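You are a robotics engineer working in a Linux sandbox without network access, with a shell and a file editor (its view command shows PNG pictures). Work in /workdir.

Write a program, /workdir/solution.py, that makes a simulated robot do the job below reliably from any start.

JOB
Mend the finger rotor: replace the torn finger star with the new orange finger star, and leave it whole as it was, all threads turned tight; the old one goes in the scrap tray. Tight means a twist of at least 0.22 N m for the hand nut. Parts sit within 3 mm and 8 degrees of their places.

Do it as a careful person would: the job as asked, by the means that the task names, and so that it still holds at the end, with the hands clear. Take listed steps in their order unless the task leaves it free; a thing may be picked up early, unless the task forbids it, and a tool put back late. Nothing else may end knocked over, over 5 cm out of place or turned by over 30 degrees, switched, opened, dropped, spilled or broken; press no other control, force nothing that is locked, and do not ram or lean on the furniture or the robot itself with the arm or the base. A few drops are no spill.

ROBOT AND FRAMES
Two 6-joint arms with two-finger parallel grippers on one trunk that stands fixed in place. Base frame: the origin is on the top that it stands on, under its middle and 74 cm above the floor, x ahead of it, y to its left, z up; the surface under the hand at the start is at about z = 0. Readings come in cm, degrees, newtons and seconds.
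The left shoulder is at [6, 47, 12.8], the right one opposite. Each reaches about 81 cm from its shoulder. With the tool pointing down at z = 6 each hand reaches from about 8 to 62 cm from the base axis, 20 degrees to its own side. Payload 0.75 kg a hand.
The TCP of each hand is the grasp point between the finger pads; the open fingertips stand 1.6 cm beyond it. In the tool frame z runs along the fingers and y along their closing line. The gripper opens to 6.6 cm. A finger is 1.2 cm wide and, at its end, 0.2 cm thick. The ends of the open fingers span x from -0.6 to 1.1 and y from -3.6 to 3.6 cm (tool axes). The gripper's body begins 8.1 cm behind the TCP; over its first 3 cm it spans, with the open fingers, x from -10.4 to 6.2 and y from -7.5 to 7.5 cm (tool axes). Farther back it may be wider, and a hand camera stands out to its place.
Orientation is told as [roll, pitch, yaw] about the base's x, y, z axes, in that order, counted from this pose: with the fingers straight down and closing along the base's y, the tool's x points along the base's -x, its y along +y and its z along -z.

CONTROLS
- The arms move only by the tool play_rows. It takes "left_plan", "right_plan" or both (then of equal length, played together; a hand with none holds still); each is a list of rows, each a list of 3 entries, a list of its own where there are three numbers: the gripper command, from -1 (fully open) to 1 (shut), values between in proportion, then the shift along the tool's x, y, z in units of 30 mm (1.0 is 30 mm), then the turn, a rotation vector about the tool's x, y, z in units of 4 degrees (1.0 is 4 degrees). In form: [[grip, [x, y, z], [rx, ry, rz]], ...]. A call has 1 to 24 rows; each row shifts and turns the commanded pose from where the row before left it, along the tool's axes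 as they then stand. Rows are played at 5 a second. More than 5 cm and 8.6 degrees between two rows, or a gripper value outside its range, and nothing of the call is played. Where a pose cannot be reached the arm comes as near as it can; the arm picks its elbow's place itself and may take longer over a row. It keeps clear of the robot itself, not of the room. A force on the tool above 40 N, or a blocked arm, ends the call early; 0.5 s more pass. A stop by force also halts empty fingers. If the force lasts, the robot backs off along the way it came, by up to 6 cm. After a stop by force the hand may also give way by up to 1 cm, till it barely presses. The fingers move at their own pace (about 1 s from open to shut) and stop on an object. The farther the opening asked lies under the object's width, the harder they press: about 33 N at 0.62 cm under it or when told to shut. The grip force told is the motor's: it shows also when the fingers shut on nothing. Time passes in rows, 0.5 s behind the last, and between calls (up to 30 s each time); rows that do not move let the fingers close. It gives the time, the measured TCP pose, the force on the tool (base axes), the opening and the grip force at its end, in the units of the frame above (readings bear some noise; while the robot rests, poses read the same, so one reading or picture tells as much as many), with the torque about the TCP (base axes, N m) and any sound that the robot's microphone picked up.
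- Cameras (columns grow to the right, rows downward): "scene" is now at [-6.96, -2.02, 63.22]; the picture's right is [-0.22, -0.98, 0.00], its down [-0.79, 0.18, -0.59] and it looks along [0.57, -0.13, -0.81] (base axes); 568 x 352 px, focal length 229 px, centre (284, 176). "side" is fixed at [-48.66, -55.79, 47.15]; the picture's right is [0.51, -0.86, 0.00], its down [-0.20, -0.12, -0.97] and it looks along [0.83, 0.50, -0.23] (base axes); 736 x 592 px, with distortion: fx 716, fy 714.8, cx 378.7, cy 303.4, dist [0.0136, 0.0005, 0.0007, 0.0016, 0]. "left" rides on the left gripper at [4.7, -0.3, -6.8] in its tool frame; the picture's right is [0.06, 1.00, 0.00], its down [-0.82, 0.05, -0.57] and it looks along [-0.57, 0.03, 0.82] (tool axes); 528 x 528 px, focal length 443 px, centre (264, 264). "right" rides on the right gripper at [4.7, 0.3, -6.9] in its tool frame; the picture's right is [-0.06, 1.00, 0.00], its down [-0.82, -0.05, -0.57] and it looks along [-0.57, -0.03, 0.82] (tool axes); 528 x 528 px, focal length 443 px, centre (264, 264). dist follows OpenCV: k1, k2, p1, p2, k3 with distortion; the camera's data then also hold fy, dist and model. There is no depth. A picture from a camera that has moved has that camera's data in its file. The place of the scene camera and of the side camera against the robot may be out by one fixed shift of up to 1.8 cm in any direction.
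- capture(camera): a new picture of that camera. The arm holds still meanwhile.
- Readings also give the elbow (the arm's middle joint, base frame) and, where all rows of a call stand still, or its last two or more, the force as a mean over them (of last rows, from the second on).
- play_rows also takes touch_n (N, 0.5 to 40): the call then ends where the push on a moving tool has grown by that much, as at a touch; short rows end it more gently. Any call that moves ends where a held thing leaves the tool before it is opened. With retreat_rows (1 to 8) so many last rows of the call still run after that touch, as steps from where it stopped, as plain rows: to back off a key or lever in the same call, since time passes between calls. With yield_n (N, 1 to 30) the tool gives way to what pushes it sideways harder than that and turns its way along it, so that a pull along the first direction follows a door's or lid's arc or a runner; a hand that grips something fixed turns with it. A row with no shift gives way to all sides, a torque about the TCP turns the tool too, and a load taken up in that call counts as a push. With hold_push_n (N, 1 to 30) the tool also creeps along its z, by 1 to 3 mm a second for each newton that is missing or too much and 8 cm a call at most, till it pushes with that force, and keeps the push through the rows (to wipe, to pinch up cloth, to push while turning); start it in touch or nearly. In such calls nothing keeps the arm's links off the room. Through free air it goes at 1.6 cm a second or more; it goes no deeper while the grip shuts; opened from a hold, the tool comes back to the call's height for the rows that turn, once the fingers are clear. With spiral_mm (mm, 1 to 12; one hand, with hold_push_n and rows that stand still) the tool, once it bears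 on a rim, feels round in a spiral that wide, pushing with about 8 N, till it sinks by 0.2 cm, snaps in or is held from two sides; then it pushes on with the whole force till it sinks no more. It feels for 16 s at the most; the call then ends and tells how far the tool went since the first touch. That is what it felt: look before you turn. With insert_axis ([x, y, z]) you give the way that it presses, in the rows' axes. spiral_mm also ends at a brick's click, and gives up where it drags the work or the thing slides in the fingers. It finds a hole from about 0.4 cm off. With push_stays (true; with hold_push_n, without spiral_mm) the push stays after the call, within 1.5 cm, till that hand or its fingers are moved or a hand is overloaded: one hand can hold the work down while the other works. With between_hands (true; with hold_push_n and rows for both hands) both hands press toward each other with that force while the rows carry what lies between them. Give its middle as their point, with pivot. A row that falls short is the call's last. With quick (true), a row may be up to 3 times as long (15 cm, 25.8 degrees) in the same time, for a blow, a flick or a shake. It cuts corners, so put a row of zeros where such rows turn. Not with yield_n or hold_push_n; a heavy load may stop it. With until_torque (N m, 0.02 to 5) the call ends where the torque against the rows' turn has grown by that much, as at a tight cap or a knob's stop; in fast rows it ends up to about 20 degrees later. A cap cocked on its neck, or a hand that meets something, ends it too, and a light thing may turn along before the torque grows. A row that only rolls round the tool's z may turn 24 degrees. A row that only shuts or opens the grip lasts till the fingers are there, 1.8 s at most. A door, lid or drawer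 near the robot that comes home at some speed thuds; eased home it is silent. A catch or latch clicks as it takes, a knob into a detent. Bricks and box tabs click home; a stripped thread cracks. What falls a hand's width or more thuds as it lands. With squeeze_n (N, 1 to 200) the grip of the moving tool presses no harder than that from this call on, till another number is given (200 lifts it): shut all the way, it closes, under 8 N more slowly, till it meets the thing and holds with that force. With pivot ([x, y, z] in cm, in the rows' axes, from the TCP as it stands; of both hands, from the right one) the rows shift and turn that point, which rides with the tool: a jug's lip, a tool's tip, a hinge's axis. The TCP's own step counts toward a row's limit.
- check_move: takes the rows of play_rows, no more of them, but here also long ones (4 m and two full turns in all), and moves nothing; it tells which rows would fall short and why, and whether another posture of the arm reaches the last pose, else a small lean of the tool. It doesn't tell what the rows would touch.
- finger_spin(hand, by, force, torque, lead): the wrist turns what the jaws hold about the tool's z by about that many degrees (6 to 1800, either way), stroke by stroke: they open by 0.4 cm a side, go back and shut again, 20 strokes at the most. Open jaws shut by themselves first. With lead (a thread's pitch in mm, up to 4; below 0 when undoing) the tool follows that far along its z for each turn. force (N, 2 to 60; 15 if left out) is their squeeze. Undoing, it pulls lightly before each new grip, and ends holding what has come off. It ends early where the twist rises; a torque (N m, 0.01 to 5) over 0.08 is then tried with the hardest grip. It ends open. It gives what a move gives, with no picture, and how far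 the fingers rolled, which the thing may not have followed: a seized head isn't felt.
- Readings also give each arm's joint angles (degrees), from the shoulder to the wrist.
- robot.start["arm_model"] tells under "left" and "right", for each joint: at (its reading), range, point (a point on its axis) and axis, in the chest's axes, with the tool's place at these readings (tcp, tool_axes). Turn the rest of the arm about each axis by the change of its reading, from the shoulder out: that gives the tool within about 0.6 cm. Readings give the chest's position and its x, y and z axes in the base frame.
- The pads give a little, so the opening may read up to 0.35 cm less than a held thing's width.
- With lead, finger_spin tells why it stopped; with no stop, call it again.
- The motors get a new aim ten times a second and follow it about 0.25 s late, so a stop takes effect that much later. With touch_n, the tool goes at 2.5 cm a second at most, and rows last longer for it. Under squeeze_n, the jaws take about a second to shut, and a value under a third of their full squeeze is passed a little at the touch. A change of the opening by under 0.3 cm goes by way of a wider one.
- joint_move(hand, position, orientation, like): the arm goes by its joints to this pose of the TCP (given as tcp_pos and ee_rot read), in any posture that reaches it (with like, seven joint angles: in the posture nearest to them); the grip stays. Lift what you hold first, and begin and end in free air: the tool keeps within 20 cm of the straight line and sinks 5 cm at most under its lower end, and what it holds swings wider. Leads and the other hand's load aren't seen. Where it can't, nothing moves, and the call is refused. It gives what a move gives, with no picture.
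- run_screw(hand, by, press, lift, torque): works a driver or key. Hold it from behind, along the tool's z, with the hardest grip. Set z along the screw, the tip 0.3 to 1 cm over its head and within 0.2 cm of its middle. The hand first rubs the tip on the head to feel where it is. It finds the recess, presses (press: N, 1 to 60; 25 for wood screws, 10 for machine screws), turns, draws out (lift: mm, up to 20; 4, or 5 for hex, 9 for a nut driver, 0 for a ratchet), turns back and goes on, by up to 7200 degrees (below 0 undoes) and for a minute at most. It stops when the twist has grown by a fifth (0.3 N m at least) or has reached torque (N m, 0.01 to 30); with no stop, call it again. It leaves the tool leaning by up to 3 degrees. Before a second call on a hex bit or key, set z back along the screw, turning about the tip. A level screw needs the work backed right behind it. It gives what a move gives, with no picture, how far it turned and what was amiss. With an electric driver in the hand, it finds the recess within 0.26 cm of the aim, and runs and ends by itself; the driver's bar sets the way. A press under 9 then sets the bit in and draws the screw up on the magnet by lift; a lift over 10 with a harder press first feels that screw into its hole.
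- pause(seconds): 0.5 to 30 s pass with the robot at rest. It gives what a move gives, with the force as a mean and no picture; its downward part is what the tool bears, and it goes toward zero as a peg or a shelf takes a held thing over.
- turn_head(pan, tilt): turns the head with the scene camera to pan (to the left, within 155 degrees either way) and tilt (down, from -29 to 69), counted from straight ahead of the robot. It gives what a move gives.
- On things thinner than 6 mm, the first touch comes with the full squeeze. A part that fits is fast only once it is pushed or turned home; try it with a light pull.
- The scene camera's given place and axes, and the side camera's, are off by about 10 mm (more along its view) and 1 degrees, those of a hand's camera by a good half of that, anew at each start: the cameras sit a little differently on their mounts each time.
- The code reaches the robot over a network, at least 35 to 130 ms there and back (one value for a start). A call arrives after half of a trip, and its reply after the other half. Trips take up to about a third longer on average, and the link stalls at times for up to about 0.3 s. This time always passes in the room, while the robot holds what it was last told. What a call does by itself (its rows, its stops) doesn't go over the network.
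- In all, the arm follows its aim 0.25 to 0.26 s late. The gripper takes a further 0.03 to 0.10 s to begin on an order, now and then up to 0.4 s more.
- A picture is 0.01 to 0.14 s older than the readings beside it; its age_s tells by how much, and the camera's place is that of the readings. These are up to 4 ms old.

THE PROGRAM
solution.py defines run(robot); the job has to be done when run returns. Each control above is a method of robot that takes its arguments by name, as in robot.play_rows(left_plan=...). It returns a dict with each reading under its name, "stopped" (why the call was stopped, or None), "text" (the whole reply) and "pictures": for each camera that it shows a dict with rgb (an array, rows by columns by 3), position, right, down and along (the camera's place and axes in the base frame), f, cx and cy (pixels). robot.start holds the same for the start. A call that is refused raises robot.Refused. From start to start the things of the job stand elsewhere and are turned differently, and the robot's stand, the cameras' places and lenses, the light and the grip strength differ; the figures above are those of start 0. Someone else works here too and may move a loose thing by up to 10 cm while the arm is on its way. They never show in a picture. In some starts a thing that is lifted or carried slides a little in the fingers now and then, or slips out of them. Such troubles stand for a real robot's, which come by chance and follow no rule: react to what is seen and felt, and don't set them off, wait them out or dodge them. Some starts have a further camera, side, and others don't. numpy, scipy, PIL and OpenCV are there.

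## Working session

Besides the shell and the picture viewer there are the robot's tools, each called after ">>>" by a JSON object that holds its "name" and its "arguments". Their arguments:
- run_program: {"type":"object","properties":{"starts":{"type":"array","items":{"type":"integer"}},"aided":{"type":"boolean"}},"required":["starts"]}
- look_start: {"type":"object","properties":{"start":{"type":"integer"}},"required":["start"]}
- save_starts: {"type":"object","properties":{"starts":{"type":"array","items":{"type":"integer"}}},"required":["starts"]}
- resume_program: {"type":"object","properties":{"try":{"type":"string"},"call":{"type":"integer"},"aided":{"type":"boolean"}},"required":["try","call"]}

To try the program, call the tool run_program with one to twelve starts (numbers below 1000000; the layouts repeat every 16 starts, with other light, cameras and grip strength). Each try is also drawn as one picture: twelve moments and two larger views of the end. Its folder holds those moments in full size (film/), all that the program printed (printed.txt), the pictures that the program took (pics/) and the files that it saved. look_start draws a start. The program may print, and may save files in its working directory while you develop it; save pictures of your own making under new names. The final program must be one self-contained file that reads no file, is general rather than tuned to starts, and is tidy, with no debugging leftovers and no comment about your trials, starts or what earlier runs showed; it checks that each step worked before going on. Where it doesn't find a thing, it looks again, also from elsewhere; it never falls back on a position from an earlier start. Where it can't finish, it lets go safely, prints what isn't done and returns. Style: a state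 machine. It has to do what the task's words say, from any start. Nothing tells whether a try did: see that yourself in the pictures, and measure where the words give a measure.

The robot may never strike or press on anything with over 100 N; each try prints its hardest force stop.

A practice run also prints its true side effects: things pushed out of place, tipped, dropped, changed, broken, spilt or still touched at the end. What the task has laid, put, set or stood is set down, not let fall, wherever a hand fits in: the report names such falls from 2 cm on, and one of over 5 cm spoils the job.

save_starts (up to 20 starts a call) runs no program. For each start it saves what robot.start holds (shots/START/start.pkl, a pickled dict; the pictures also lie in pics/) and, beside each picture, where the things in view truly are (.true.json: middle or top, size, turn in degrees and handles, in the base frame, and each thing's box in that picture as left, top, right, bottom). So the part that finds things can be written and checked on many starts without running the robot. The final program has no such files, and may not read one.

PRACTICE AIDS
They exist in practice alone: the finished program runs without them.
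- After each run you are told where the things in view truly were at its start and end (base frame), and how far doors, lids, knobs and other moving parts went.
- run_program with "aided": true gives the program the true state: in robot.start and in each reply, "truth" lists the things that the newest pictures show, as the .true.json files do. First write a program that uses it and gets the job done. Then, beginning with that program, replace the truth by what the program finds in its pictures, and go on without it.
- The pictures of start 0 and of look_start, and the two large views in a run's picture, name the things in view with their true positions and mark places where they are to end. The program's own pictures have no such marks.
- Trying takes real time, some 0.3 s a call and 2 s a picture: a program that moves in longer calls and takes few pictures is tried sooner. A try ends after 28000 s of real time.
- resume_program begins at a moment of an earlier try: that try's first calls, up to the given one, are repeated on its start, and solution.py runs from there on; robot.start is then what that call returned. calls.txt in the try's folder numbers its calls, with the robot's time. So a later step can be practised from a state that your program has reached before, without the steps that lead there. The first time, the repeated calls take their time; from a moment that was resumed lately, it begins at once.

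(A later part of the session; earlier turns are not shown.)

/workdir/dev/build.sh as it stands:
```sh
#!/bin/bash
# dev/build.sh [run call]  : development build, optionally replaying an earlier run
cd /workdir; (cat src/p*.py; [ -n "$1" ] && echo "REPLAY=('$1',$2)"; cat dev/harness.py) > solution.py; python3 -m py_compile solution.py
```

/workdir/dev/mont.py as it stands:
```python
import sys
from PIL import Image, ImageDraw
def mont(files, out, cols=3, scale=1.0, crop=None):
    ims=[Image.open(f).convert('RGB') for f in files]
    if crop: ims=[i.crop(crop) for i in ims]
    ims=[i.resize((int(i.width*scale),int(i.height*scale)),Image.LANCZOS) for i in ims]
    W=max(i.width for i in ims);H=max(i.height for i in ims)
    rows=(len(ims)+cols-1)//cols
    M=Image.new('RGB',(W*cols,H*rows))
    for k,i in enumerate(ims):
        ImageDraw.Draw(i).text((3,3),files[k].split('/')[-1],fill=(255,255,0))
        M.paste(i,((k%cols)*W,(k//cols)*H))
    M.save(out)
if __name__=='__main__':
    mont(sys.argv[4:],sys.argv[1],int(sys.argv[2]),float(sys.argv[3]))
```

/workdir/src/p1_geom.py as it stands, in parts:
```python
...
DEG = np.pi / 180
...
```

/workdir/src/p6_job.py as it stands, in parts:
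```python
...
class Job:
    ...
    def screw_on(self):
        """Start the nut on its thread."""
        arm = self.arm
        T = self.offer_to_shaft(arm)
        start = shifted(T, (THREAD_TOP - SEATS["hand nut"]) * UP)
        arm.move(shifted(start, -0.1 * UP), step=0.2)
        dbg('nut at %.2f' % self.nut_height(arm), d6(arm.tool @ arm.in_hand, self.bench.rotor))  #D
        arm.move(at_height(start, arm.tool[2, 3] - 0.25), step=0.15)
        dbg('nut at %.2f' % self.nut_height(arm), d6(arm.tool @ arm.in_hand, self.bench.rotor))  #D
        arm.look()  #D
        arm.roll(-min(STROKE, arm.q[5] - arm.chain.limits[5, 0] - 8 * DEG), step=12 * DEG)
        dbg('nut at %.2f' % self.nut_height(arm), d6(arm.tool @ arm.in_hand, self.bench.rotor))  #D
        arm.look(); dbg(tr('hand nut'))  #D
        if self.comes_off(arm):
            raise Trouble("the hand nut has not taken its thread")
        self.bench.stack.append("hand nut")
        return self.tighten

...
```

```bash
cd /workdir; grep -v '   \. ' runs/010_start0/notes.txt | cut -c1-260; tail -32 runs/010_start0/notes.txt | cut -c1-220
```

```text
[0] STATE survey None None
[3] STATE calibrate None None
[5] view q 0.86 743 [ 0.52 -1.3  -0.23 -0.74  1.33  0.43]
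[7] view q 0.94 296 [0.01 0.19 0.   0.08 0.24 0.19]
[9] view q 0.86 701 [-0.03 -0.12 -0.03 -0.02  0.11 -0.01]
[11] view q 0.86 702 [-0.    0.1  -0.06 -0.01 -0.17 -0.13]
[15] view q 0.85 732 [-0.85 -0.14  0.03 -0.19 -0.21 -1.01]
[17] view q 0.86 261 [-0.12  0.    0.04 -0.26  0.03 -0.03]
[19] view q 0.80 588 [ 0.03  0.03 -0.07 -0.27  0.02 -0.02]
[22] view q 0.87 628 [-0.02  0.07 -0.04 -0.01  0.14 -0.06]
[24] view q 0.88 658 [ 0.05 -0.   -0.01  0.08 -0.07  0.07]
[24] cal [23.59  5.05  0.    0.    0.    0.16] [(array([-0.01,  0.03,  0.01, -0.47,  0.07,  1.86]), array([-0.4 ,  0.35,  0.12,  0.58,  0.4 , -0.54])), (array([ 0.68,  0.06,  0.24, -1.11, -1.35,  1.37]), array([ 0.37, -0.37, -0.18,  0.19,  0.05,  0.53]))] misf
[24] STATE map_table None left
[26] map [ 29.27 -35.15  -0.01   0.01   0.01   1.05] [33. -9.  0.  0.  0. 52.] [([32.9, -9.0, 1.2], -157.0, 0)]
[26] STATE choose None left
[26] STATE unscrew hand nut left
[30] rotor q 0.86 371 [-0.05  0.   -0.   -0.04 -0.06  0.02]
[30] on shaft hand nut q 0.76 71 [-0.    0.01 18.42  0.14 -1.36 -0.28]
[34] nut at 18.54
[42] nut at 18.71
[52] nut at 18.83
[62] nut at 18.91
[70] nut at 19.02
[77] nut at 19.13
[85] nut at 19.23
[95] nut at 19.30
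[98] in hand hand nut q 0.70 62 [  0.     0.04   0.2   -0.91   0.12 -14.35] tilt 1.0 [([23.5, 4.9, 22.5], 115.0, 1)]
[98] STATE deliver hand nut left
[98] STATE park hand nut left
[101] in hand hand nut q 0.74 66 [0.01 0.01 0.   0.55 0.1  0.44] tilt 0.5 [([28.1, 23.0, 5.3], -6.0, 1)]
[106] on table hand nut ['0.87/82', '0.87/82'] [28.09 23.04  0.   -0.31 -0.29 84.41] [([28.0, 23.0, 1.2], -6.0, 0)]
[106] STATE choose hand nut left
[106] STATE take_off pressure ring left
[110] rotor q 0.90 365 [-0.   -0.   -0.01  0.07  0.04  0.06]
[110] on shaft pressure ring q 0.95 83 [-0.   -0.   17.4   0.12  0.12 -0.13]
[115] in hand pressure ring q 0.34 27 [ 0.05  0.02  0.32 -1.44 -0.1  -0.02] tilt 1.8 [([23.6, 4.9, 22.0], -87.0, 0)]
[115] STATE deliver pressure ring left
[115] STATE park pressure ring left
[118] in hand pressure ring q 1.00 79 [-0.1  -0.05 -0.09  0.35 -1.49  0.1 ] tilt 1.7 [([15.0, 21.7, 4.7], -177.0, 2)]
[123] on table pressure ring ['0.97/88', '0.97/88'] [ 15.09  22.12   0.03  -0.49  -0.07 -89.44] [([15.1, 22.1, 0.5], -176.0, 0)]
[123] STATE choose pressure ring left
[123] STATE take_off green star left
[127] rotor q 0.81 334 [-0.04 -0.   -0.03  0.02 -0.05  0.04]
[127] on shaft green star q 0.93 165 [-0.04  0.   14.98  0.16 -0.13  0.05]
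[132] in hand green star q 0.84 106 [ 0.02 -0.05  0.06  0.2  -0.18 -0.29] tilt 0.3 [([23.6, 4.8, 22.6], -90.0, 0)]
[132] STATE deliver green star left
[132] STATE park green star left
[135] in hand green star q 0.84 106 [ 0.   -0.   -0.   -0.04 -0.01  0.01] tilt 0.1 [([38.8, 17.0, 5.2], -16.0, 0)]
[140] on table green star ['0.96/177', '0.96/177', '0.08/17'] [39.   17.06  0.03  0.24 -0.03 75.22] [([39.0, 16.9, 1.2], -15.0, 0)]
[140] STATE choose green star left
[140] STATE take_off spacer left
[143] rotor q 0.85 383 [-0.03  0.   -0.03  0.02  0.02  0.02]
[143] on shaft spacer q 0.98 63 [-0.03  0.   13.36  0.02  0.06 -0.07]
[147] in hand spacer q 0.81 58 [ 0.02 -0.04  0.03 -0.06 -0.22 -0.05] tilt 0.0 [([23.6, 4.9, 22.1], -90.0, 0)]
[147] STATE deliver spacer left
[147] STATE park spacer left
[149] in hand spacer q 0.96 69 [ 0.   -0.   -0.01 -0.13  0.01 -0.04] tilt 0.7 [([26.2, 34.7, 5.7], -45.0, 1)]
[154] on table spacer ['1.00/80', '1.00/80', '0.25/15'] [26.03 34.92 -0.04 -0.32  0.13 45.38] [([26.0, 34.9, 0.8], -45.0, 0)]
[154] STATE choose spacer left
[154] STATE take_off torn star left
[157] rotor q 0.89 366 [-0.01  0.02 -0.01  0.04  0.03  0.  ]
[157] on shaft torn star q 0.81 152 [-0.01  0.03 11.    0.16  0.09 -0.01]
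[164] in hand torn star q 0.71 96 [ 0.03 -0.05  0.01 -0.02  0.34  0.06] tilt 0.6 [([23.4, 4.9, 22.1], -90.0, 0)]
[164] STATE deliver torn star left
[164] STATE hand_over torn star left
[167] in hand torn star q 0.71 97 [-0.    0.    0.   -0.14  0.02 -0.02] tilt 0.2 [([11.8, -10.1, 5.3], -120.0, 0)]
[172] on table torn star ['0.82/174', '0.83/175', '0.05/12'] [12.17 -9.91  0.03  0.18 -0.04 30.11] [([12.1, -9.9, 1.2], -120.0, 0)]
[172] STATE choose torn star left
[172] STATE pick_up torn star left
[177] on table torn star ['0.73/166', '0.00/0'] [12.18 -9.88  0.04  0.11  0.08 30.31] [([12.1, -9.9, 1.2], -120.0, 0)]
[179] on table torn star ['0.70/152', '0.70/152'] [12.16 -9.86  0.07  0.13  0.15 30.34] [([12.1, -9.9, 1.2], -120.0, 0)]
[185] in hand torn star q 0.73 111 [ 0.07 -0.01 -0.01  0.15 -0.16  0.43] tilt 0.1 [([12.1, -10.0, 4.4], -120.0, 0)]
[185] STATE deliver torn star right
[185] STATE scrap torn star right
[189] in hand torn star q 0.68 103 [-0.01 -0.    0.02 -0.28 -0.27  0.02] tilt 0.4 [([29.0, -35.3, 5.9], -165.0, 0)]
[194] on table torn star ['0.69/151', '0.69/152', '0.10/24'] [ 29.37 -35.12   0.18  -0.23   0.33  45.64] [([29.0, -35.1, 1.6], -165.0, 0)]
[194] STATE choose torn star right
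[194] STATE pick_up new star right
[197] on table new star ['0.98/218', '0.98/218', '0.00/0'] [32.95 -8.87 -0.03 -0.23  0.1  53.59] [([32.9, -9.0, 1.2], -157.0, 0)]
[199] on table new star ['0.94/198', '0.94/198', '0.14/22'] [32.95 -8.86 -0.01 -0.16  0.09 53.56] [([32.9, -9.0, 1.2], -157.0, 0)]
[206] in hand new star q 0.90 138 [-0.05  0.08 -0.07  0.45  0.15 -0.5 ] tilt 0.6 [([32.7, -9.2, 4.3], -157.0, 1)]
[206] STATE deliver new star right
[206] STATE hand_over new star right
[210] in hand new star q 0.91 140 [-0.   -0.01  0.01 -0.27  0.07 -0.05] tilt 0.1 [([11.9, -10.1, 5.4], 143.0, 0)]
[215] on table new star ['0.99/221', '0.99/221', '0.00/0'] [11.97 -9.98  0.03 -0.07  0.19 -6.69] [([11.9, -10.0, 1.2], 143.0, 0)]
[215] STATE choose new star right
[215] STATE pick_up new star right
[220] on table new star ['0.98/203', '0.98/203', '0.10/22'] [ 11.93 -10.01   0.06   0.15  -0.15  -6.93] [([11.9, -10.0, 1.2], 143.0, 0)]
[222] on table new star ['0.91/171', '0.91/171', '0.13/19'] [ 11.94 -10.01   0.05   0.2   -0.18  -6.88] [([11.9, -10.0, 1.2], 143.0, 0)]
[226] in hand new star q 0.88 117 [ 0.   -0.03 -0.02 -0.34  0.37 -0.02] tilt 0.2 [([11.9, -10.0, 4.2], 143.0, 0)]
[226] STATE deliver new star left
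[226] STATE mount new star left
[229] in hand new star q 0.87 116 [ 0.   -0.   -0.01  0.13  0.    0.02] tilt 0.7 [([23.4, 5.1, 22.7], -150.0, 1)]
[229] rotor q 0.90 117 [-0.01 -0.01 -0.02  0.03  0.02 -0.03]
[233] offered [-0.05 -0.07 20.22 -0.28 -0.05 59.51]
[235] held up 0.00
[238] on shaft new star q 0.97 181 [ 0.03 -0.01 11.    0.11  0.04  0.17]
[238] STATE choose new star left
[238] STATE pick_up spacer left
[241] on table spacer ['0.99/79', '0.99/79', '0.13/8'] [26.01 34.91 -0.05 -0.16  0.25 45.83] [([26.0, 34.9, 0.8], -45.0, 0)]
[243] on table spacer ['1.00/80', '1.00/80', '0.16/9'] [26.03 34.9  -0.03 -0.09  0.26 45.81] [([26.0, 34.9, 0.8], -45.0, 0)]
[247] in hand spacer q 0.94 67 [-0.02  0.01  0.01  0.05 -0.35 -0.11] tilt 0.8 [([26.1, 34.9, 4.6], -45.0, 1)]
[247] STATE deliver spacer left
[247] STATE mount spacer left
[251] in hand spacer q 0.82 50 [ 0.06 -0.29 -0.01  0.17  0.08  0.05] tilt 0.5 [([23.5, 4.7, 22.1], -101.0, 1)]
[251] rotor q 0.92 291 [ 0.02 -0.01  0.    0.05  0.14 -0.01]
[254] offered [-0.01  0.03 20.34  0.25  0.39 -0.4 ]
[256] held up -0.04
[259] on shaft spacer q 1.00 62 [ 0.06 -0.02 13.36  0.07 -0.02 -0.03]
[259] STATE choose spacer left
[259] STATE pick_up green star left
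[263] on table green star ['0.95/176', '0.95/176', '0.08/17'] [39.04 17.05  0.04  0.27 -0.01 75.16] [([39.0, 16.9, 1.2], -15.0, 0)]
[265] on table green star ['0.91/160', '0.91/160', '0.07/13'] [39.01 17.03  0.03  0.18 -0.03 75.22] [([39.0, 16.9, 1.2], -15.0, 0)]
[271] in hand green star q 0.83 104 [ 0.06  0.04 -0.03 -0.08 -0.01  0.04] tilt 0.8 [([38.9, 17.2, 4.4], -15.0, 1)]
[271] STATE deliver green star left
[271] STATE mount green star left
[274] in hand green star q 0.84 105 [ 0.   -0.   -0.   -0.03 -0.01 -0.02] tilt 0.7 [([23.4, 5.2, 22.6], -30.0, 1)]
[274] rotor q 0.94 196 [ 0.03  0.01 -0.    0.04  0.15 -0.01]
[278] offered [ 0.03  0.03 20.22  0.78  0.17 59.89]
[282] held up -0.03
[285] on shaft green star q 0.95 168 [-0.05 -0.07 14.97  0.03  0.04  0.04]
[285] STATE choose green star left
[285] STATE pick_up pressure ring left
[289] on table pressure ring ['0.95/86', '0.96/87'] [15.1  22.11  0.03 -0.09  0.13 -0.08] [([15.1, 22.1, 0.5], -176.0, 0)]
[291] on table pressure ring ['0.97/87', '0.97/87'] [15.1  22.14  0.02 -0.11  0.02 -0.04] [([15.1, 22.1, 0.5], -176.0, 0)]
[295] in hand pressure ring q 0.99 79 [-0.22 -0.09 -0.01  0.17 -0.02  0.  ] tilt 0.3 [([14.9, 22.0, 4.1], 178.0, 0)]
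[295] STATE deliver pressure ring left
[295] STATE mount pressure ring left
[299] in hand pressure ring q 0.97 78 [ 0.    0.01 -0.01  0.29  0.03 -0.02] tilt 0.8 [([23.6, 5.0, 21.4], -121.0, 1)]
[299] rotor q 0.80 225 [-0.02 -0.05  0.03  0.13 -0.06 -0.07]
[300] offered [-0.05 -0.11 20.25  0.09 -0.08 60.13]
[302] held up -0.05
[305] on shaft pressure ring q 0.95 84 [-0.06 -0.06 17.36  0.22 -0.07 -0.01]
[305] STATE choose pressure ring left
[305] STATE pick_up hand nut left
[309] on table hand nut ['0.88/83', '0.88/83', '0.00/0'] [28.06 23.06  0.01 -0.12 -0.22 84.05] [([28.0, 23.0, 1.2], -6.0, 0)]
[311] on table hand nut ['0.88/83', '0.88/83'] [28.08 23.05 -0.01 -0.04 -0.06 84.14] [([28.0, 23.0, 1.2], -6.0, 0)]
[315] in hand hand nut q 0.82 77 [0.   0.06 0.05 0.91 1.37 0.42] tilt 1.6 [([28.1, 23.0, 4.6], -6.0, 0)]
[315] STATE deliver hand nut left
[315] STATE screw_on hand nut left
[319] in hand hand nut q 0.81 76 [ 0.    0.01 -0.   -0.03  0.19  0.02] tilt 0.3 [([23.5, 4.9, 22.5], 90.0, 2)]
[319] rotor q 0.81 212 [-0.04 -0.   -0.03 -0.02 -0.11 -0.05]
[321] offered [  -0.09    0.06   20.2     0.16    0.64 -179.74]
[322] nut at 19.48 [ -0.01   0.04  19.48   0.07   0.02 179.68]
[323] nut at 19.47 [  0.01   0.03  19.47  -0.38   0.49 179.96]
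[324] TROUBLE the rows must be a list of 1 to 24 entries
[324] STATE recover hand nut left
[327] real 820 s, cpu 23 s
[303]    .  l 1  t 445.7 [23.37, 5.03, 19.25] [0.0, -0.6, -101.6] F [-0.4, 1.4, -0.5] T [-0.16, -0.01, -0.01] w 6.6 0.1  
[304]    .  l 4  t 447.1 [23.46, 5.15, 23.99] [-0.2, -0.7, -102.1] F [-4.1, 12.2, -6.7] T [-0.22, -0.19, 0.02] w 6.6 0.0  
[305] on shaft pressure ring q 0.95 84 [-0.06 -0.06 17.36  0.22 -0.07 -0.01]
[305] STATE choose pressure ring left
[305] STATE pick_up hand nut left
[306]    .  l 1  t 448.1 [23.45, 5.16, 23.95] [-0.4, -0.4, -102.1] F [-5.8, 12.0, -6.6] T [-0.22, -0.16, 0.02] w 5.7 0.2  
[307]    .  l 14  t 451.5 [27.96, 22.81, 14.9] [-0.7, -0.7, -37.2] F [6.7, -8.7, 1.3] T [0.23, 0.14, -0.01] w 5.7 0.0  
[308]    .  l 4  t 452.9 [28.02, 22.86, 8.13] [-0.3, -0.6, -37.1] F [1.2, 0.0, 3.3] T [0.14, 0.21, 0.02] w 5.7 0.0  
[309] on table hand nut ['0.88/83', '0.88/83', '0.00/0'] [28.06 23.06  0.01 -0.12 -0.22 84.05] [([28.0, 23.0, 1.2], -6.0, 0)]
[310]    .  l 3  t 454.5 [28.02, 22.9, 5.1] [-0.3, -0.3, -37.9] F [-1.2, 0.4, 3.9] T [0.19, 0.19, 0.05] w 5.7 0.1  
[311] on table hand nut ['0.88/83', '0.88/83'] [28.08 23.05 -0.01 -0.04 -0.06 84.14] [([28.0, 23.0, 1.2], -6.0, 0)]
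[312]    .  l 4  t 456.3 [28.05, 22.94, 2.54] [-0.4, -0.3, -36.9] F [0.4, -1.5, 6.1] T [0.18, 0.21, 0.05] w 5.7 0.0  
[313]    .  l 1  t 457.8 [28.1, 22.93, 2.49] [-0.5, -0.4, -36.8] F [-0.5, 0.5, 7.2] T [-0.03, 0.04, -0.03] w 4.09 33.0  
[314]    .  l 4  t 459.1 [28.11, 22.86, 5.9] [-0.7, -0.4, -36.9] F [0.4, -0.8, -7.3] T [-0.17, -0.23, -0.03] w 4.09 33.0  
[315] in hand hand nut q 0.82 77 [0.   0.06 0.05 0.91 1.37 0.42] tilt 1.6 [([28.1, 23.0, 4.6], -6.0, 0)]
[315] STATE deliver hand nut left
[315] STATE screw_on hand nut left
[316]    .  l 5  t 461.0 [27.92, 22.92, 13.75] [-0.3, -0.4, -37.0] F [1.0, -0.8, -6.0] T [-0.22, -0.1, -0.01] w 4.09 32.9  
[317]    .  l 15  t 464.6 [23.34, 4.99, 23.92] [0.4, 0.3, 58.5] F [-4.8, 12.4, -7.4] T [-0.28, -0.05, -0.01] w 4.09 33.4  
[318]    .  l 2  t 465.5 [23.46, 4.97, 23.87] [-0.1, -1.4, 58.5] F [-4.0, 11.7, -6.8] T [-0.2, -0.01, 0.01] w 4.09 33.0  
[319] in hand hand nut q 0.81 76 [ 0.    0.01 -0.   -0.03  0.19  0.02] tilt 0.3 [([23.5, 4.9, 22.5], 90.0, 2)]
[319] rotor q 0.81 212 [-0.04 -0.   -0.03 -0.02 -0.11 -0.05]
[320]    .  l 3  t 467.1 [23.41, 4.89, 22.62] [-0.1, -2.0, 58.5] F [6.2, -14.8, 4.5] T [0.19, 0.19, -0.02] w 4.09 33.0  
[321]    .  l 2  t 468.0 [23.35, 5.02, 22.62] [0.2, -2.0, 58.6] F [4.1, -10.7, 1.6] T [-0.21, -0.15, 0.0] w 4.09 32.5  
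[321] offered [  -0.09    0.06   20.2     0.16    0.64 -179.74]
[322]    .  l 5  t 469.6 [23.44, 5.03, 21.93] [0.0, -1.6, 58.1] F [6.2, -14.3, 5.5] T [0.37, 0.19, 0.04] w 4.09 33.2  
[322] nut at 19.48 [ -0.01   0.04  19.48   0.07   0.02 179.68]
[323]    .  l 3  t 470.8 [23.44, 5.03, 21.92] [-0.4, -1.5, 58.4] F [7.3, -14.3, 8.5] T [0.52, 0.6, -0.05] w 4.09 33.3  
[323] nut at 19.47 [  0.01   0.03  19.47  -0.38   0.49 179.96]
[324] TROUBLE the rows must be a list of 1 to 24 entries
[324] STATE recover hand nut left
[327] real 820 s, cpu 23 s
```

View /workdir/runs/010_start0/film.png

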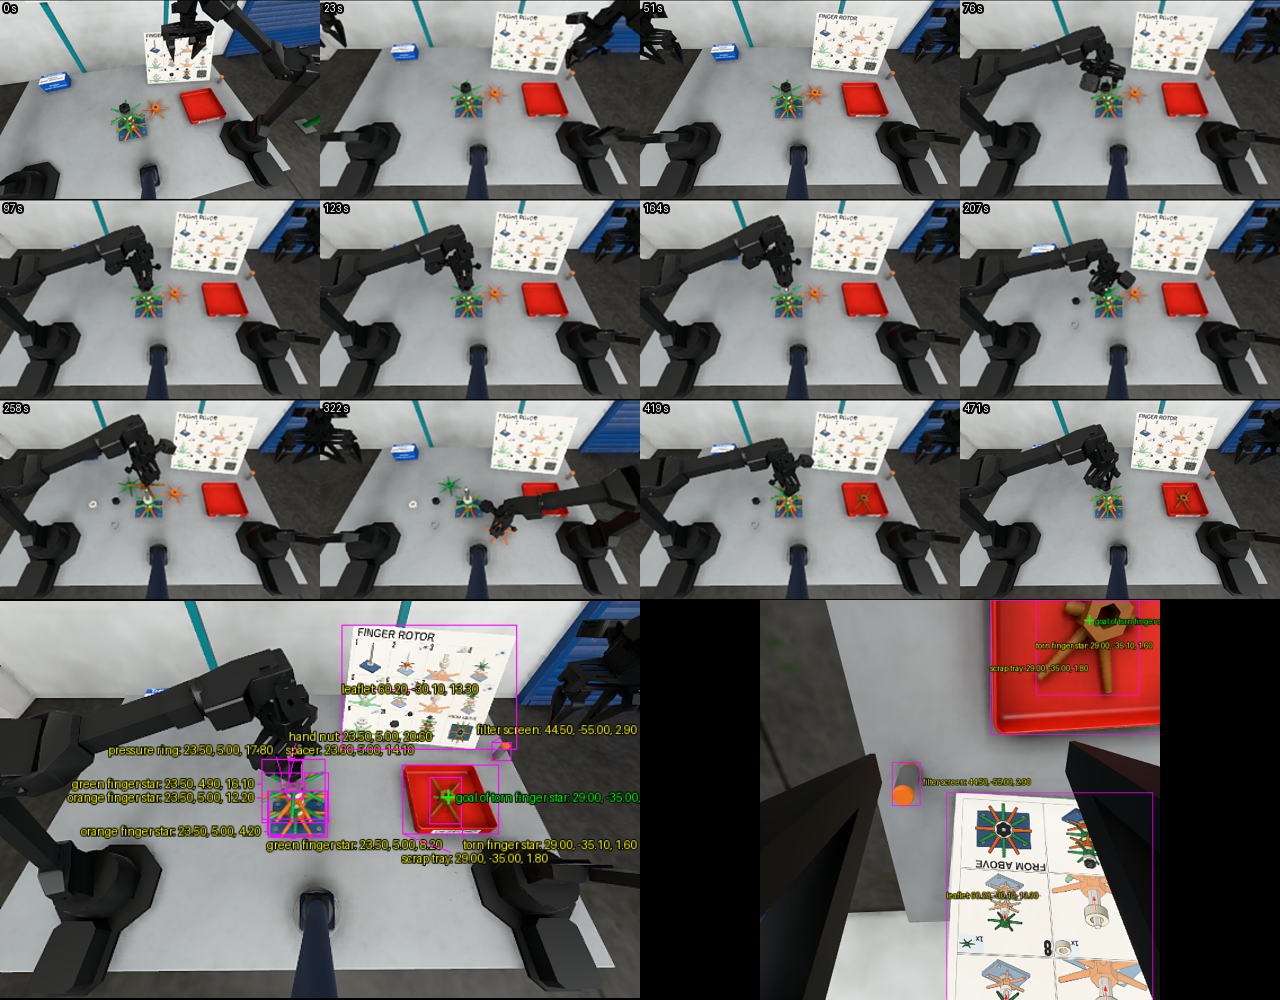

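```bash
cd /workdir; python3 - <<'E'
p='src/p6_job.py'; s=open(p).read()
s=s.replace("8 * DEG), step=12 * DEG)","8 * DEG), step=13 * DEG)")
open(p,'w').write(s)
E
sed -n 322,330p runs/010_start0/calls.txt | cut -c1-150; dev/build.sh 010_start0 324; grep -v '   \. ' runs/010_start3/notes.txt | cut -c1-220 | tail -22; grep -n "nut at" -B4 -A4 runs/010_start0/notes.txt | sed -n 1,75p | cut -c1-170
```

```text
322 469.6 s play_rows
323 470.8 s play_rows
324 470.8 s capture
325 471.2 s capture
326 471.3 s capture
327 471.4 s capture
[153] rotor q 0.85 341 [ 0.09 -0.06  0.03  0.05 -0.08 -0.02]
[153] on shaft spacer q 0.98 62 [ 0.09 -0.05 13.49  0.18  0.22  0.03]
[160] in hand spacer q 0.75 50 [-0.06  0.02 -0.03  0.08 -0.28  0.06] tilt 0.3 [([23.5, 0.0, 22.0], -90.0, 0)]
[160] STATE deliver spacer left
[160] STATE park spacer left
[162] in hand spacer q 0.85 57 [ 0.   -0.    0.   -0.07 -0.22  0.02] tilt 1.1 [([21.0, 27.7, 5.5], -76.0, 1)]
[167] on table spacer ['0.99/79', '0.99/79', '0.24/19'] [21.12 27.98 -0.04 -0.6  -0.22 15.49] [([21.3, 27.8, 0.8], -75.0, 0)]
[167] STATE choose spacer left
[167] STATE take_off torn star left
[170] rotor q 0.88 336 [ 0.07 -0.05  0.02  0.05 -0.06 -0.04]
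[170] on shaft torn star q 0.84 150 [ 0.08 -0.04 11.04  0.25 -0.17  0.01]
[174] in hand torn star q 0.69 86 [ 0.01  0.04  0.03  0.36 -0.08  0.06] tilt 1.8 [([23.4, 0.0, 21.6], -90.0, 2)]
[174] STATE deliver torn star left
[174] STATE hand_over torn star left
[174] STATE park torn star left
[177] in hand torn star q 0.73 90 [ 0.   -0.   -0.   -0.1  -0.09 -0.03] tilt 0.6 [([34.2, 29.7, 5.2], -61.0, 1)]
[184] on table torn star ['0.83/167', '0.83/168', '0.10/22'] [34.08 29.83  0.11 -0.22 -0.01 30.36] [([34.3, 29.6, 1.2], -60.0, 0)]
[184] STATE choose torn star left
[184] STATE pick_up new star left
[184] TROUBLE no hand can get at the new star
[184] STATE recover new star left
[187] real 506 s, cpu 14 s
35-[31]    .  l 4  t 62.5 [23.42, 4.88, 20.66] [0.0, -0.5, 177.8] F [6.1, -13.9, 4.8] T [0.23, 0.12, 0.0] w 5.7 0.0  
36-[32]    .  l 2  t 63.4 [23.36, 5.0, 21.09] [-0.3, -0.6, 177.8] F [-0.1, 0.0, -4.9] T [-0.25, -0.06, 0.0] w 5.7 0.0  
37-[33]    .  l 1  t 64.9 [23.33, 4.99, 21.14] [-0.1, -0.6, 177.8] F [2.8, -7.6, -0.2] T [0.47, 0.05, -0.04] w 4.09 33.3  
38-[34]    .  l 12  t 67.9 [23.4, 5.07, 21.26] [0.6, -0.2, 99.1] F [5.8, -8.4, 2.4] T [0.11, 0.43, -0.06] w 4.09 33.4  
39:[34] nut at 18.54
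40-[35]    .  l 2  t 68.8 [23.41, 5.05, 21.26] [0.7, -1.1, 99.8] F [-5.4, 15.0, -4.9] T [-0.27, -0.33, -0.07] w 4.09 33.1  
41-[36]    .  l 2  t 69.8 [23.4, 5.07, 21.26] [0.7, -0.1, 99.6] F [4.8, -11.8, 5.9] T [0.48, 0.03, 0.04] w 4.09 33.1  
42-[37]    .  l 1  t 70.7 [23.42, 5.02, 21.27] [0.6, 0.1, 99.6] F [3.5, -10.1, 3.0] T [0.22, 0.09, -0.01] w 5.8 0.0  
43-[38]    .  l 13  t 73.9 [23.4, 5.11, 21.24] [0.4, -0.7, 160.3] F [1.5, -2.7, -2.0] T [-0.25, -0.15, -0.01] w 5.8 0.0  
44-[39]    .  l 2  t 74.9 [23.47, 4.88, 21.25] [1.0, -0.2, 159.3] F [4.3, -12.8, 4.4] T [0.26, 0.05, 0.0] w 5.8 0.0  
45-[40]    .  l 2  t 75.8 [23.42, 4.91, 21.21] [1.0, -0.4, 160.1] F [5.7, -13.2, 3.0] T [-0.08, -0.16, 0.01] w 5.8 0.0  
46-[41]    .  l 1  t 77.5 [23.47, 4.98, 21.23] [0.8, -0.4, 160.5] F [5.4, -10.7, 0.6] T [0.35, -0.08, -0.01] w 4.09 32.8  
47-[42]    .  l 13  t 80.6 [23.42, 4.94, 21.4] [0.6, 0.7, 98.7] F [0.6, -1.3, -4.7] T [-0.2, -0.4, -0.05] w 4.09 32.9  
48:[42] nut at 18.71
49-[43]    .  l 2  t 81.6 [23.42, 4.93, 21.4] [0.8, 0.0, 99.3] F [-5.7, 12.1, -4.9] T [-0.32, -0.45, -0.06] w 4.09 32.5  
50-[44]    .  l 2  t 82.6 [23.42, 4.94, 21.4] [0.8, 0.4, 99.3] F [4.6, -13.5, 4.9] T [0.41, 0.11, 0.05] w 4.09 33.2  
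51-[45]    .  l 1  t 83.5 [23.43, 4.93, 21.41] [0.8, 0.5, 99.3] F [4.7, -12.7, 3.4] T [0.28, 0.07, 0.01] w 5.8 0.0  
52-[46]    .  l 13  t 86.7 [23.47, 4.9, 21.36] [0.9, -0.1, 159.7] F [5.2, -12.0, 3.6] T [0.22, 0.1, 0.02] w 5.8 0.1  
--
55-[49]    .  l 2  t 89.6 [23.49, 4.87, 21.44] [1.0, 0.1, 159.2] F [4.3, -8.7, 2.1] T [0.24, 0.15, -0.05] w 5.8 0.1  
56-[50]    .  l 2  t 90.5 [23.42, 4.87, 21.26] [1.1, 0.0, 159.2] F [3.5, -8.2, 1.8] T [-0.12, -0.16, 0.06] w 5.8 0.0  
57-[51]    .  l 1  t 92.2 [23.52, 4.96, 21.26] [0.9, 0.0, 159.1] F [1.5, -5.7, -1.2] T [0.08, -0.14, 0.07] w 4.07 33.1  
58-[52]    .  l 13  t 95.3 [23.44, 4.9, 21.38] [0.4, 1.0, 98.2] F [5.5, -13.1, 2.7] T [0.26, -0.24, -0.08] w 4.07 32.7  
59:[52] nut at 18.83
60-[53]    .  l 2  t 96.3 [23.44, 4.89, 21.39] [0.5, 0.7, 98.6] F [-5.9, 11.7, -4.8] T [-0.29, -0.5, -0.06] w 4.07 32.5  
61-[54]    .  l 2  t 97.3 [23.44, 4.89, 21.39] [0.5, 0.7, 98.6] F [2.4, -7.8, 0.2] T [0.32, -0.22, 0.03] w 4.07 32.6  
62-[55]    .  l 1  t 98.4 [23.44, 4.88, 21.42] [0.6, 0.8, 98.7] F [1.8, -6.2, -0.7] T [0.25, 0.03, 0.08] w 5.77 0.1  
63-[56]    .  l 13  t 101.6 [23.46, 4.85, 21.55] [1.3, 0.1, 159.4] F [4.3, -9.7, 1.1] T [0.14, 0.14, 0.01] w 5.77 0.0  
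--
66-[59]    .  l 2  t 104.5 [23.6, 4.78, 21.57] [0.5, 0.0, 159.4] F [-0.1, -1.3, 1.7] T [-0.09, -0.06, 0.02] w 5.77 0.0  
67-[60]    .  l 2  t 105.5 [23.36, 5.15, 21.27] [-0.3, -1.1, 159.4] F [-0.4, 0.3, 1.1] T [-0.11, -0.1, -0.03] w 5.77 0.1  
68-[61]    .  l 1  t 107.0 [23.19, 5.04, 21.27] [-0.1, -1.3, 159.2] F [-3.5, 4.7, -0.3] T [-0.23, -0.23, 0.01] w 4.05 33.4  
69-[62]    .  l 13  t 110.2 [23.42, 5.07, 21.34] [1.0, -0.5, 98.6] F [-0.1, 1.0, 1.9] T [-0.42, -0.12, -0.03] w 3.98 30.3  
70:[62] nut at 18.91
71-[63]    .  l 2  t 111.1 [23.42, 5.06, 21.35] [1.1, -1.1, 99.2] F [-3.7, 9.9, -9.8] T [-0.46, -0.35, -0.02] w 3.98 30.6  
72-[64]    .  l 2  t 112.1 [23.42, 5.07, 21.35] [1.0, -0.9, 99.2] F [6.6, -13.9, 2.3] T [0.37, 0.05, 0.01] w 3.98 31.1  
73-[65]    .  l 1  t 113.0 [23.41, 5.11, 21.27] [1.0, -0.9, 98.8] F [5.6, -14.1, 4.1] T [0.26, 0.1, 0.02] w 5.77 0.1  
74-[66]    .  l 13  t 116.2 [23.31, 5.12, 21.31] [-0.2, -1.2, 159.7] F [3.3, -6.9, 0.7] T [0.04, -0.04, 0.02] w 5.77 0.0  
75-[67]    .  l 2  t 117.2 [23.45, 5.08, 21.36] [-0.2, -0.8, 159.0] F [3.2, -6.2, -1.0] T [0.2, 0.19, 0.0] w 5.77 0.0  
76-[68]    .  l 2  t 118.1 [23.47, 4.95, 21.42] [0.3, -0.7, 159.2] F [2.9, -6.6, -0.8] T [0.23, 0.02, -0.01] w 5.77 0.1  
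77-[69]    .  l 1  t 119.8 [23.59, 4.94, 21.52] [0.4, -0.3, 159.7] F [4.0, -9.7, 0.5] T [0.22, 0.03, -0.02] w 3.96 32.8  
78-[70]    .  l 13  t 122.9 [23.46, 4.83, 21.63] [0.4, 0.8, 98.8] F [2.5, -6.7, 0.0] T [0.28, -0.34, -0.02] w 3.96 32.8  
79:[70] nut at 19.02
80-[71]    .  l 2  t 123.9 [23.47, 4.81, 21.65] [0.8, -0.4, 99.3] F [-5.3, 13.2, -8.1] T [-0.33, -0.4, -0.04] w 3.96 32.6  
81-[72]    .  l 2  t 124.9 [23.46, 4.83, 21.64] [0.6, 0.4, 99.1] F [6.0, -13.1, 5.3] T [0.4, 0.27, 0.03] w 3.96 32.4  
82-[73]    .  l 1  t 126.0 [23.5, 4.81, 21.66] [0.2, 0.5, 98.9] F [5.3, -12.5, 3.8] T [0.17, 0.18, 0.01] w 5.75 0.0  
83-[74]    .  l 13  t 129.2 [23.4, 4.79, 21.73] [0.7, 0.1, 159.5] F [6.2, -14.2, 3.6] T [0.21, 0.08, -0.02] w 5.75 0.1  
84-[75]    .  l 2  t 130.1 [23.42, 4.95, 21.67] [0.3, 0.0, 158.8] F [5.6, -12.5, 3.1] T [-0.25, -0.02, -0.04] w 5.75 0.0  
85-[76]    .  l 1  t 131.6 [23.3, 5.0, 21.71] [0.2, -0.3, 158.8] F [5.2, -13.0, 0.4] T [0.3, 0.17, 0.01] w 3.96 33.0  
86-[77]    .  l 13  t 134.8 [23.38, 5.09, 21.81] [0.2, 0.1, 98.0] F [4.4, -9.0, 0.2] T [-0.06, 0.09, -0.02] w 3.96 32.8  
87:[77] nut at 19.13
88-[78]    .  l 2  t 135.7 [23.39, 5.07, 21.82] [0.5, -0.8, 98.6] F [-6.3, 14.3, -5.2] T [-0.32, -0.37, -0.01] w 3.96 33.0  
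89-[79]    .  l 2  t 136.7 [23.38, 5.09, 21.81] [0.2, -0.1, 98.5] F [5.0, -11.1, 6.0] T [0.38, 0.54, 0.03] w 3.96 32.8  
90-[80]    .  l 1  t 137.6 [23.4, 5.02, 21.83] [0.2, 0.1, 98.3] F [5.4, -10.9, 2.9] T [0.25, 0.06, 0.03] w 5.75 0.0  
91-[81]    .  l 13  t 140.8 [23.35, 5.04, 21.78] [0.2, 0.0, 158.7] F [0.7, -1.6, -4.1] T [-0.29, -0.05, -0.03] w 5.75 0.0  
92-[82]    .  l 2  t 141.8 [23.48, 5.07, 21.78] [0.5, -0.2, 158.3] F [-0.1, -1.8, -2.9] T [-0.05, -0.1, 0.03] w 5.75 0.0  
93-[83]    .  l 2  t 142.8 [23.5, 4.99, 21.82] [1.0, -0.4, 158.4] F [3.7, -8.1, 1.6] T [0.25, 0.02, 0.03] w 5.75 0.1  
94-[84]    .  l 1  t 144.4 [23.48, 4.96, 21.83] [1.1, -0.3, 158.4] F [4.5, -11.5, 1.2] T [0.39, 0.14, -0.03] w 3.96 32.8  
95-[85]    .  l 13  t 147.6 [23.44, 4.92, 21.93] [0.7, 1.1, 97.5] F [2.6, -8.3, 0.7] T [0.16, -0.27, -0.03] w 3.96 32.6  
96:[85] nut at 19.23
97-[86]    .  l 2  t 148.5 [23.44, 4.91, 21.94] [0.9, 0.3, 98.0] F [-5.8, 13.7, -5.7] T [-0.29, -0.43, -0.04] w 3.96 32.4  
98-[87]    .  l 2  t 149.5 [23.44, 4.92, 21.94] [0.9, 0.7, 97.9] F [3.7, -11.3, 5.4] T [0.51, -0.13, 0.01] w 3.96 32.7  
99-[88]    .  l 1  t 150.5 [23.58, 4.88, 21.88] [0.9, 1.3, 98.0] F [5.5, -13.9, 5.1] T [0.26, 0.01, 0.04] w 5.75 0.1  
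100-[89]    .  l 13  t 153.6 [23.54, 4.96, 22.01] [1.5, -0.3, 158.6] F [0.1, -1.3, -2.5] T [0.22, 0.17, -0.03] w 5.75 0.1  
--
103-[92]    .  l 2  t 156.5 [23.58, 4.88, 21.64] [0.0, -0.2, 158.3] F [5.0, -13.4, 4.8] T [0.23, 0.1, 0.01] w 5.75 0.0  
104-[93]    .  l 2  t 157.7 [23.42, 5.1, 21.73] [-0.2, -0.6, 158.3] F [3.1, -8.0, -0.2] T [-0.2, -0.16, 0.0] w 5.75 0.0  
105-[94]    .  l 1  t 158.8 [23.26, 5.03, 21.77] [0.1, -0.8, 158.2] F [5.4, -14.2, 2.8] T [0.62, 0.14, -0.02] w 3.96 33.5  
106-[95]    .  l 13  t 162.0 [23.4, 5.12, 21.83] [0.5, -0.3, 97.9] F [4.4, -9.5, 1.0] T [-0.26, -0.12, -0.02] w 3.96 33.3  
107:[95] nut at 19.30
108-[96]    .  l 2  t 162.9 [23.36, 5.11, 22.28] [0.6, -0.5, 98.5] F [-4.6, 11.7, -6.3] T [-0.2, -0.14, 0.0] w 3.96 32.5  
109-[97]    .  l 3  t 164.1 [23.38, 5.04, 23.77] [0.6, -0.5, 98.4] F [-5.0, 12.4, -7.3] T [-0.22, -0.16, -0.04] w 3.96 33.1  
110-[98] in hand hand nut q 0.70 62 [  0.     0.04   0.2   -0.91   0.12 -14.35] tilt 1.0 [([23.5, 4.9, 22.5], 115.0, 1)]
111-[98] STATE deliver hand nut left
--
```

>>> {"name": "resume_program", "arguments": {"try": "runs/010_start0", "call": 324, "aided": true}}

```text
start 0: the program ran to its end; ended at 504 s after 6 calls; force stops 0; side effects: rotor nut is still touched; picture: runs/011_start0/film.png
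truly, at the start (base frame, cm): orange finger star middle [23.5, 5.0, 4.2], turned -90.0 degrees; spacer middle [23.5, 5.0, 6.2], turned -90.0 degrees; green finger star middle [23.5, 5.0, 8.2], turned -90.0 degrees; spacer middle [23.5, 5.0, 10.2], turned -90.0 degrees; orange finger star middle [32.9, -9.0, 1.2], turned -157.0 degrees; spacer middle [23.5, 5.0, 14.2], turned -90.0 degrees; green finger star middle [23.5, 5.0, 16.2], turned -90.0 degrees; pressure ring middle [23.5, 5.0, 17.9], turned -90.0 degrees; hand nut middle [23.5, 5.0, 19.5], turned -90.0 degrees; torn finger star middle [23.5, 5.0, 12.2], turned -90.0 degrees; rotor scrap top [29.0, -35.0, 0.4], turned -90.0 degrees; scrap tray middle [29.0, -35.0, 1.8], turned -90.0 degrees; leaflet middle [60.2, -30.1, 13.3], turned -98.0 degrees
truly, at the end (base frame, cm): orange finger star middle [23.5, 5.0, 4.2], turned -90.0 degrees; spacer middle [23.5, 5.0, 6.2], turned -90.0 degrees; green finger star middle [23.5, 5.0, 8.2], turned -90.0 degrees; spacer middle [23.5, 5.0, 10.2], turned -90.0 degrees; orange finger star middle [23.5, 5.0, 12.2], turned -150.0 degrees; spacer middle [23.6, 5.0, 14.1], turned -101.0 degrees; green finger star middle [23.5, 4.9, 16.1], turned -30.0 degrees; pressure ring middle [23.5, 5.0, 17.8], turned -122.0 degrees; hand nut middle [23.4, 5.0, 21.3], turned 157.0 degrees; torn finger star middle [29.0, -35.1, 1.6], turned -165.0 degrees; rotor scrap top [29.0, -35.0, 0.4], turned -90.0 degrees; scrap tray middle [29.0, -35.0, 1.8], turned -90.0 degrees; filter screen middle [44.5, -55.0, 2.9], turned -98.0 degrees; leaflet middle [60.2, -30.1, 13.3], turned -98.0 degrees
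solution.py:64: RuntimeWarning: invalid value encountered in matmul
  return pose(d) @ T
screw_on: the hand nut has not taken its thread
```

```bash
cd /workdir; tail -14 runs/011_start0/notes.txt | cut -c1-200; ls runs/011_start0/pics; grep -n "nut" start0/pics/000_scene.json | head -3
```

```text
[315] STATE deliver hand nut left
[315] STATE screw_on hand nut left
[319] in hand hand nut q 0.81 76 [ 0.    0.01 -0.   -0.03  0.19  0.02] tilt 0.3 [([23.5, 4.9, 22.5], 90.0, 2)]
[319] rotor q 0.81 212 [-0.04 -0.   -0.03 -0.02 -0.11 -0.05]
[321] offered [  -0.09    0.06   20.2     0.16    0.64 -179.74]
[322] nut at 19.48 [ -0.01   0.04  19.48   0.07   0.02 179.68]
[323] nut at 19.47 [  0.01   0.03  19.47  -0.38   0.49 179.96]
[325]    .  l 23  t 502.4 [23.29, 5.08, 22.25] [-1.6, 0.4, 125.8] F [-0.5, 1.6, -3.0] T [-0.24, -0.13, 0.04] w 4.09 32.8  
[325] nut at 19.80 [  -0.      0.06   19.8     2.3    -2.85 -112.62]
[326] [([23.4, 5.1, 20.9], 157.0, 2)]
[327]    .  l 2  t 503.5 [23.28, 5.0, 22.61] [-1.6, 0.0, 124.9] F [-5.5, 12.1, -7.3] T [-0.24, -0.18, 0.02] w 4.09 32.9  
[327] TROUBLE the hand nut has not taken its thread
[327] STATE recover hand nut left
[330] real 84 s, cpu 28 s
369_left.json
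369_left.png
372_left.json
372_left.png
374_left.json
374_left.png
375_right.json
375_right.png
376_scene.json
376_scene.png
```

```bash
cd /workdir; python3 dev/mont.py v/a.png 3 1 runs/011_start0/pics/369_left.png runs/011_start0/pics/372_left.png runs/011_start0/pics/374_left.png; python3 - <<'E'
import pickle
log=pickle.load(open('/workdir/runs/011_start0/log.pkl','rb'))
for i in (320,321,322,323,325,327): print(i,log[i][1].get('left_plan')[:2],log[i][2]['left_joint angles'])
print(log[325][2]['text'])
for i in (324,326): print([t for t in log[i][2]['truth'] if 'nut' in t['name']])
E
```

```text
320 [[1.0, [-0.08326490424905349, 0.11921300018528906, -0.2629183534941137], [0.4232839095423158, 0.268833568516113, -0.013631775657399654]], [1.0, [0.008344914822391303, 0.010958212839393392, 0.19129017792654324], [0.00423285148474649, -0.034475308060732734, 0.019607769402559313]]] [68.2, 20.7, 0.0, 61.9, -1.6, 98.4, 126.5]
321 [[1.0, [-0.08685668090481731, 0.04615566610175629, 0.0017254519646054216], [-0.20692360949598448, -0.042918907262186785, -0.06689423033121172]], [1.0, [0, 0, 0], [0, 0, 0]]] [68.2, 20.6, 0.0, 62.2, -1.5, 98.6, 126.5]
322 [[1.0, [0.026823231547718745, -0.038348292713687705, 0.058312433606812895], [0.12528324754878678, 0.09647490290421815, 0.10431891398293497]], [1.0, [0.0022011198211645913, -0.005205540752115212, 0.0581523125579011], [0.02128687633242423, 0.019737258050361816, 0.013941146644945402]]] [68.0, 20.1, 0.0, 64.1, -1.3, 96.6, 125.9]
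323 [[1.0, [0.0294594063099017, 0.018663049816923422, 0.03689930009148886], [0.05464111765451079, -0.05954795485670762, -0.057503080068675015]], [1.0, [0.011528245792566357, 0.0016641087012843059, 0.04136968558029016], [0.014981412977428674, -0.009363346453530099, -0.03405549958002346]]] [68.1, 19.8, 0.0, 64.7, -1.5, 96.0, 126.3]
325 [[1.0, [0, 0, 0], [0, 0, np.float64(3.187789669966311)]], [1.0, [0, 0, 0], [0, 0, np.float64(3.187789669966311)]]] [68.3, 19.2, 0.0, 65.0, -1.7, 95.8, -166.1]
327 [[1.0, [0.1132147002754138, 0.03291343105987939, 0.16432062768186975], [0.10574277858225684, -0.40374262670397343, 0.17465255709557645]], [1.0, [0, 0, 0], [0, 0, 0]]] [68.3, 19.7, 0.0, 63.5, -1.6, 97.1, -167.0]
time: 502.4
left_tcp_pos: [23.29, 5.08, 22.25]
left_ee_rot: [-1.6, 0.4, 125.8]
left_ft_force: [-0.5, 1.6, -3.0]
left_ft_torque: [-0.24, -0.13, 0.04]
left_width: 4.09
left_grasp_force: 32.8
left_joint angles: [68.3, 19.2, 0.0, 65.0, -1.7, 95.8, -166.1]
left_elbow: [11.71, 32.6, 39.2]
right_tcp_pos: [29.5, -47.28, 28.24]
right_ee_rot: [0.8, 1.1, 1.1]
right_ft_force: [0.0, -0.6, 0.3]
right_ft_torque: [-0.03, 0.01, 0.03]
right_width: 5.59
right_grasp_force: 0.1
right_joint angles: [-1.3, -21.8, 0.0, 101.6, 0.8, 101.4, -2.3]
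right_elbow: [0.39, -46.9, 42.92]
left joints allow a turn about the tool's z of: [0.0, -340.0]
chest position: [-0.0, -0.02, 12.8]
chest axes: [[1.0, 0.0, 0.0], [0.0, 1.0, 0.0], [0.0, 0.0, 1.0]]
head pan, tilt: [-0.1, 60.0]
[{'name': 'hand nut', 'centre': [23.5, 5.0, 20.6], 'size': [4.2, 4.2, 2.3], 'yaw': 90.0, 'tilt': 0, 'foot_top_z': [19.4, 21.7]}]
[{'name': 'hand nut', 'centre': [23.4, 5.1, 20.9], 'size': [4.2, 4.2, 2.3], 'yaw': 157.0, 'tilt': 2, 'foot_top_z': [19.7, 22.1]}]
```

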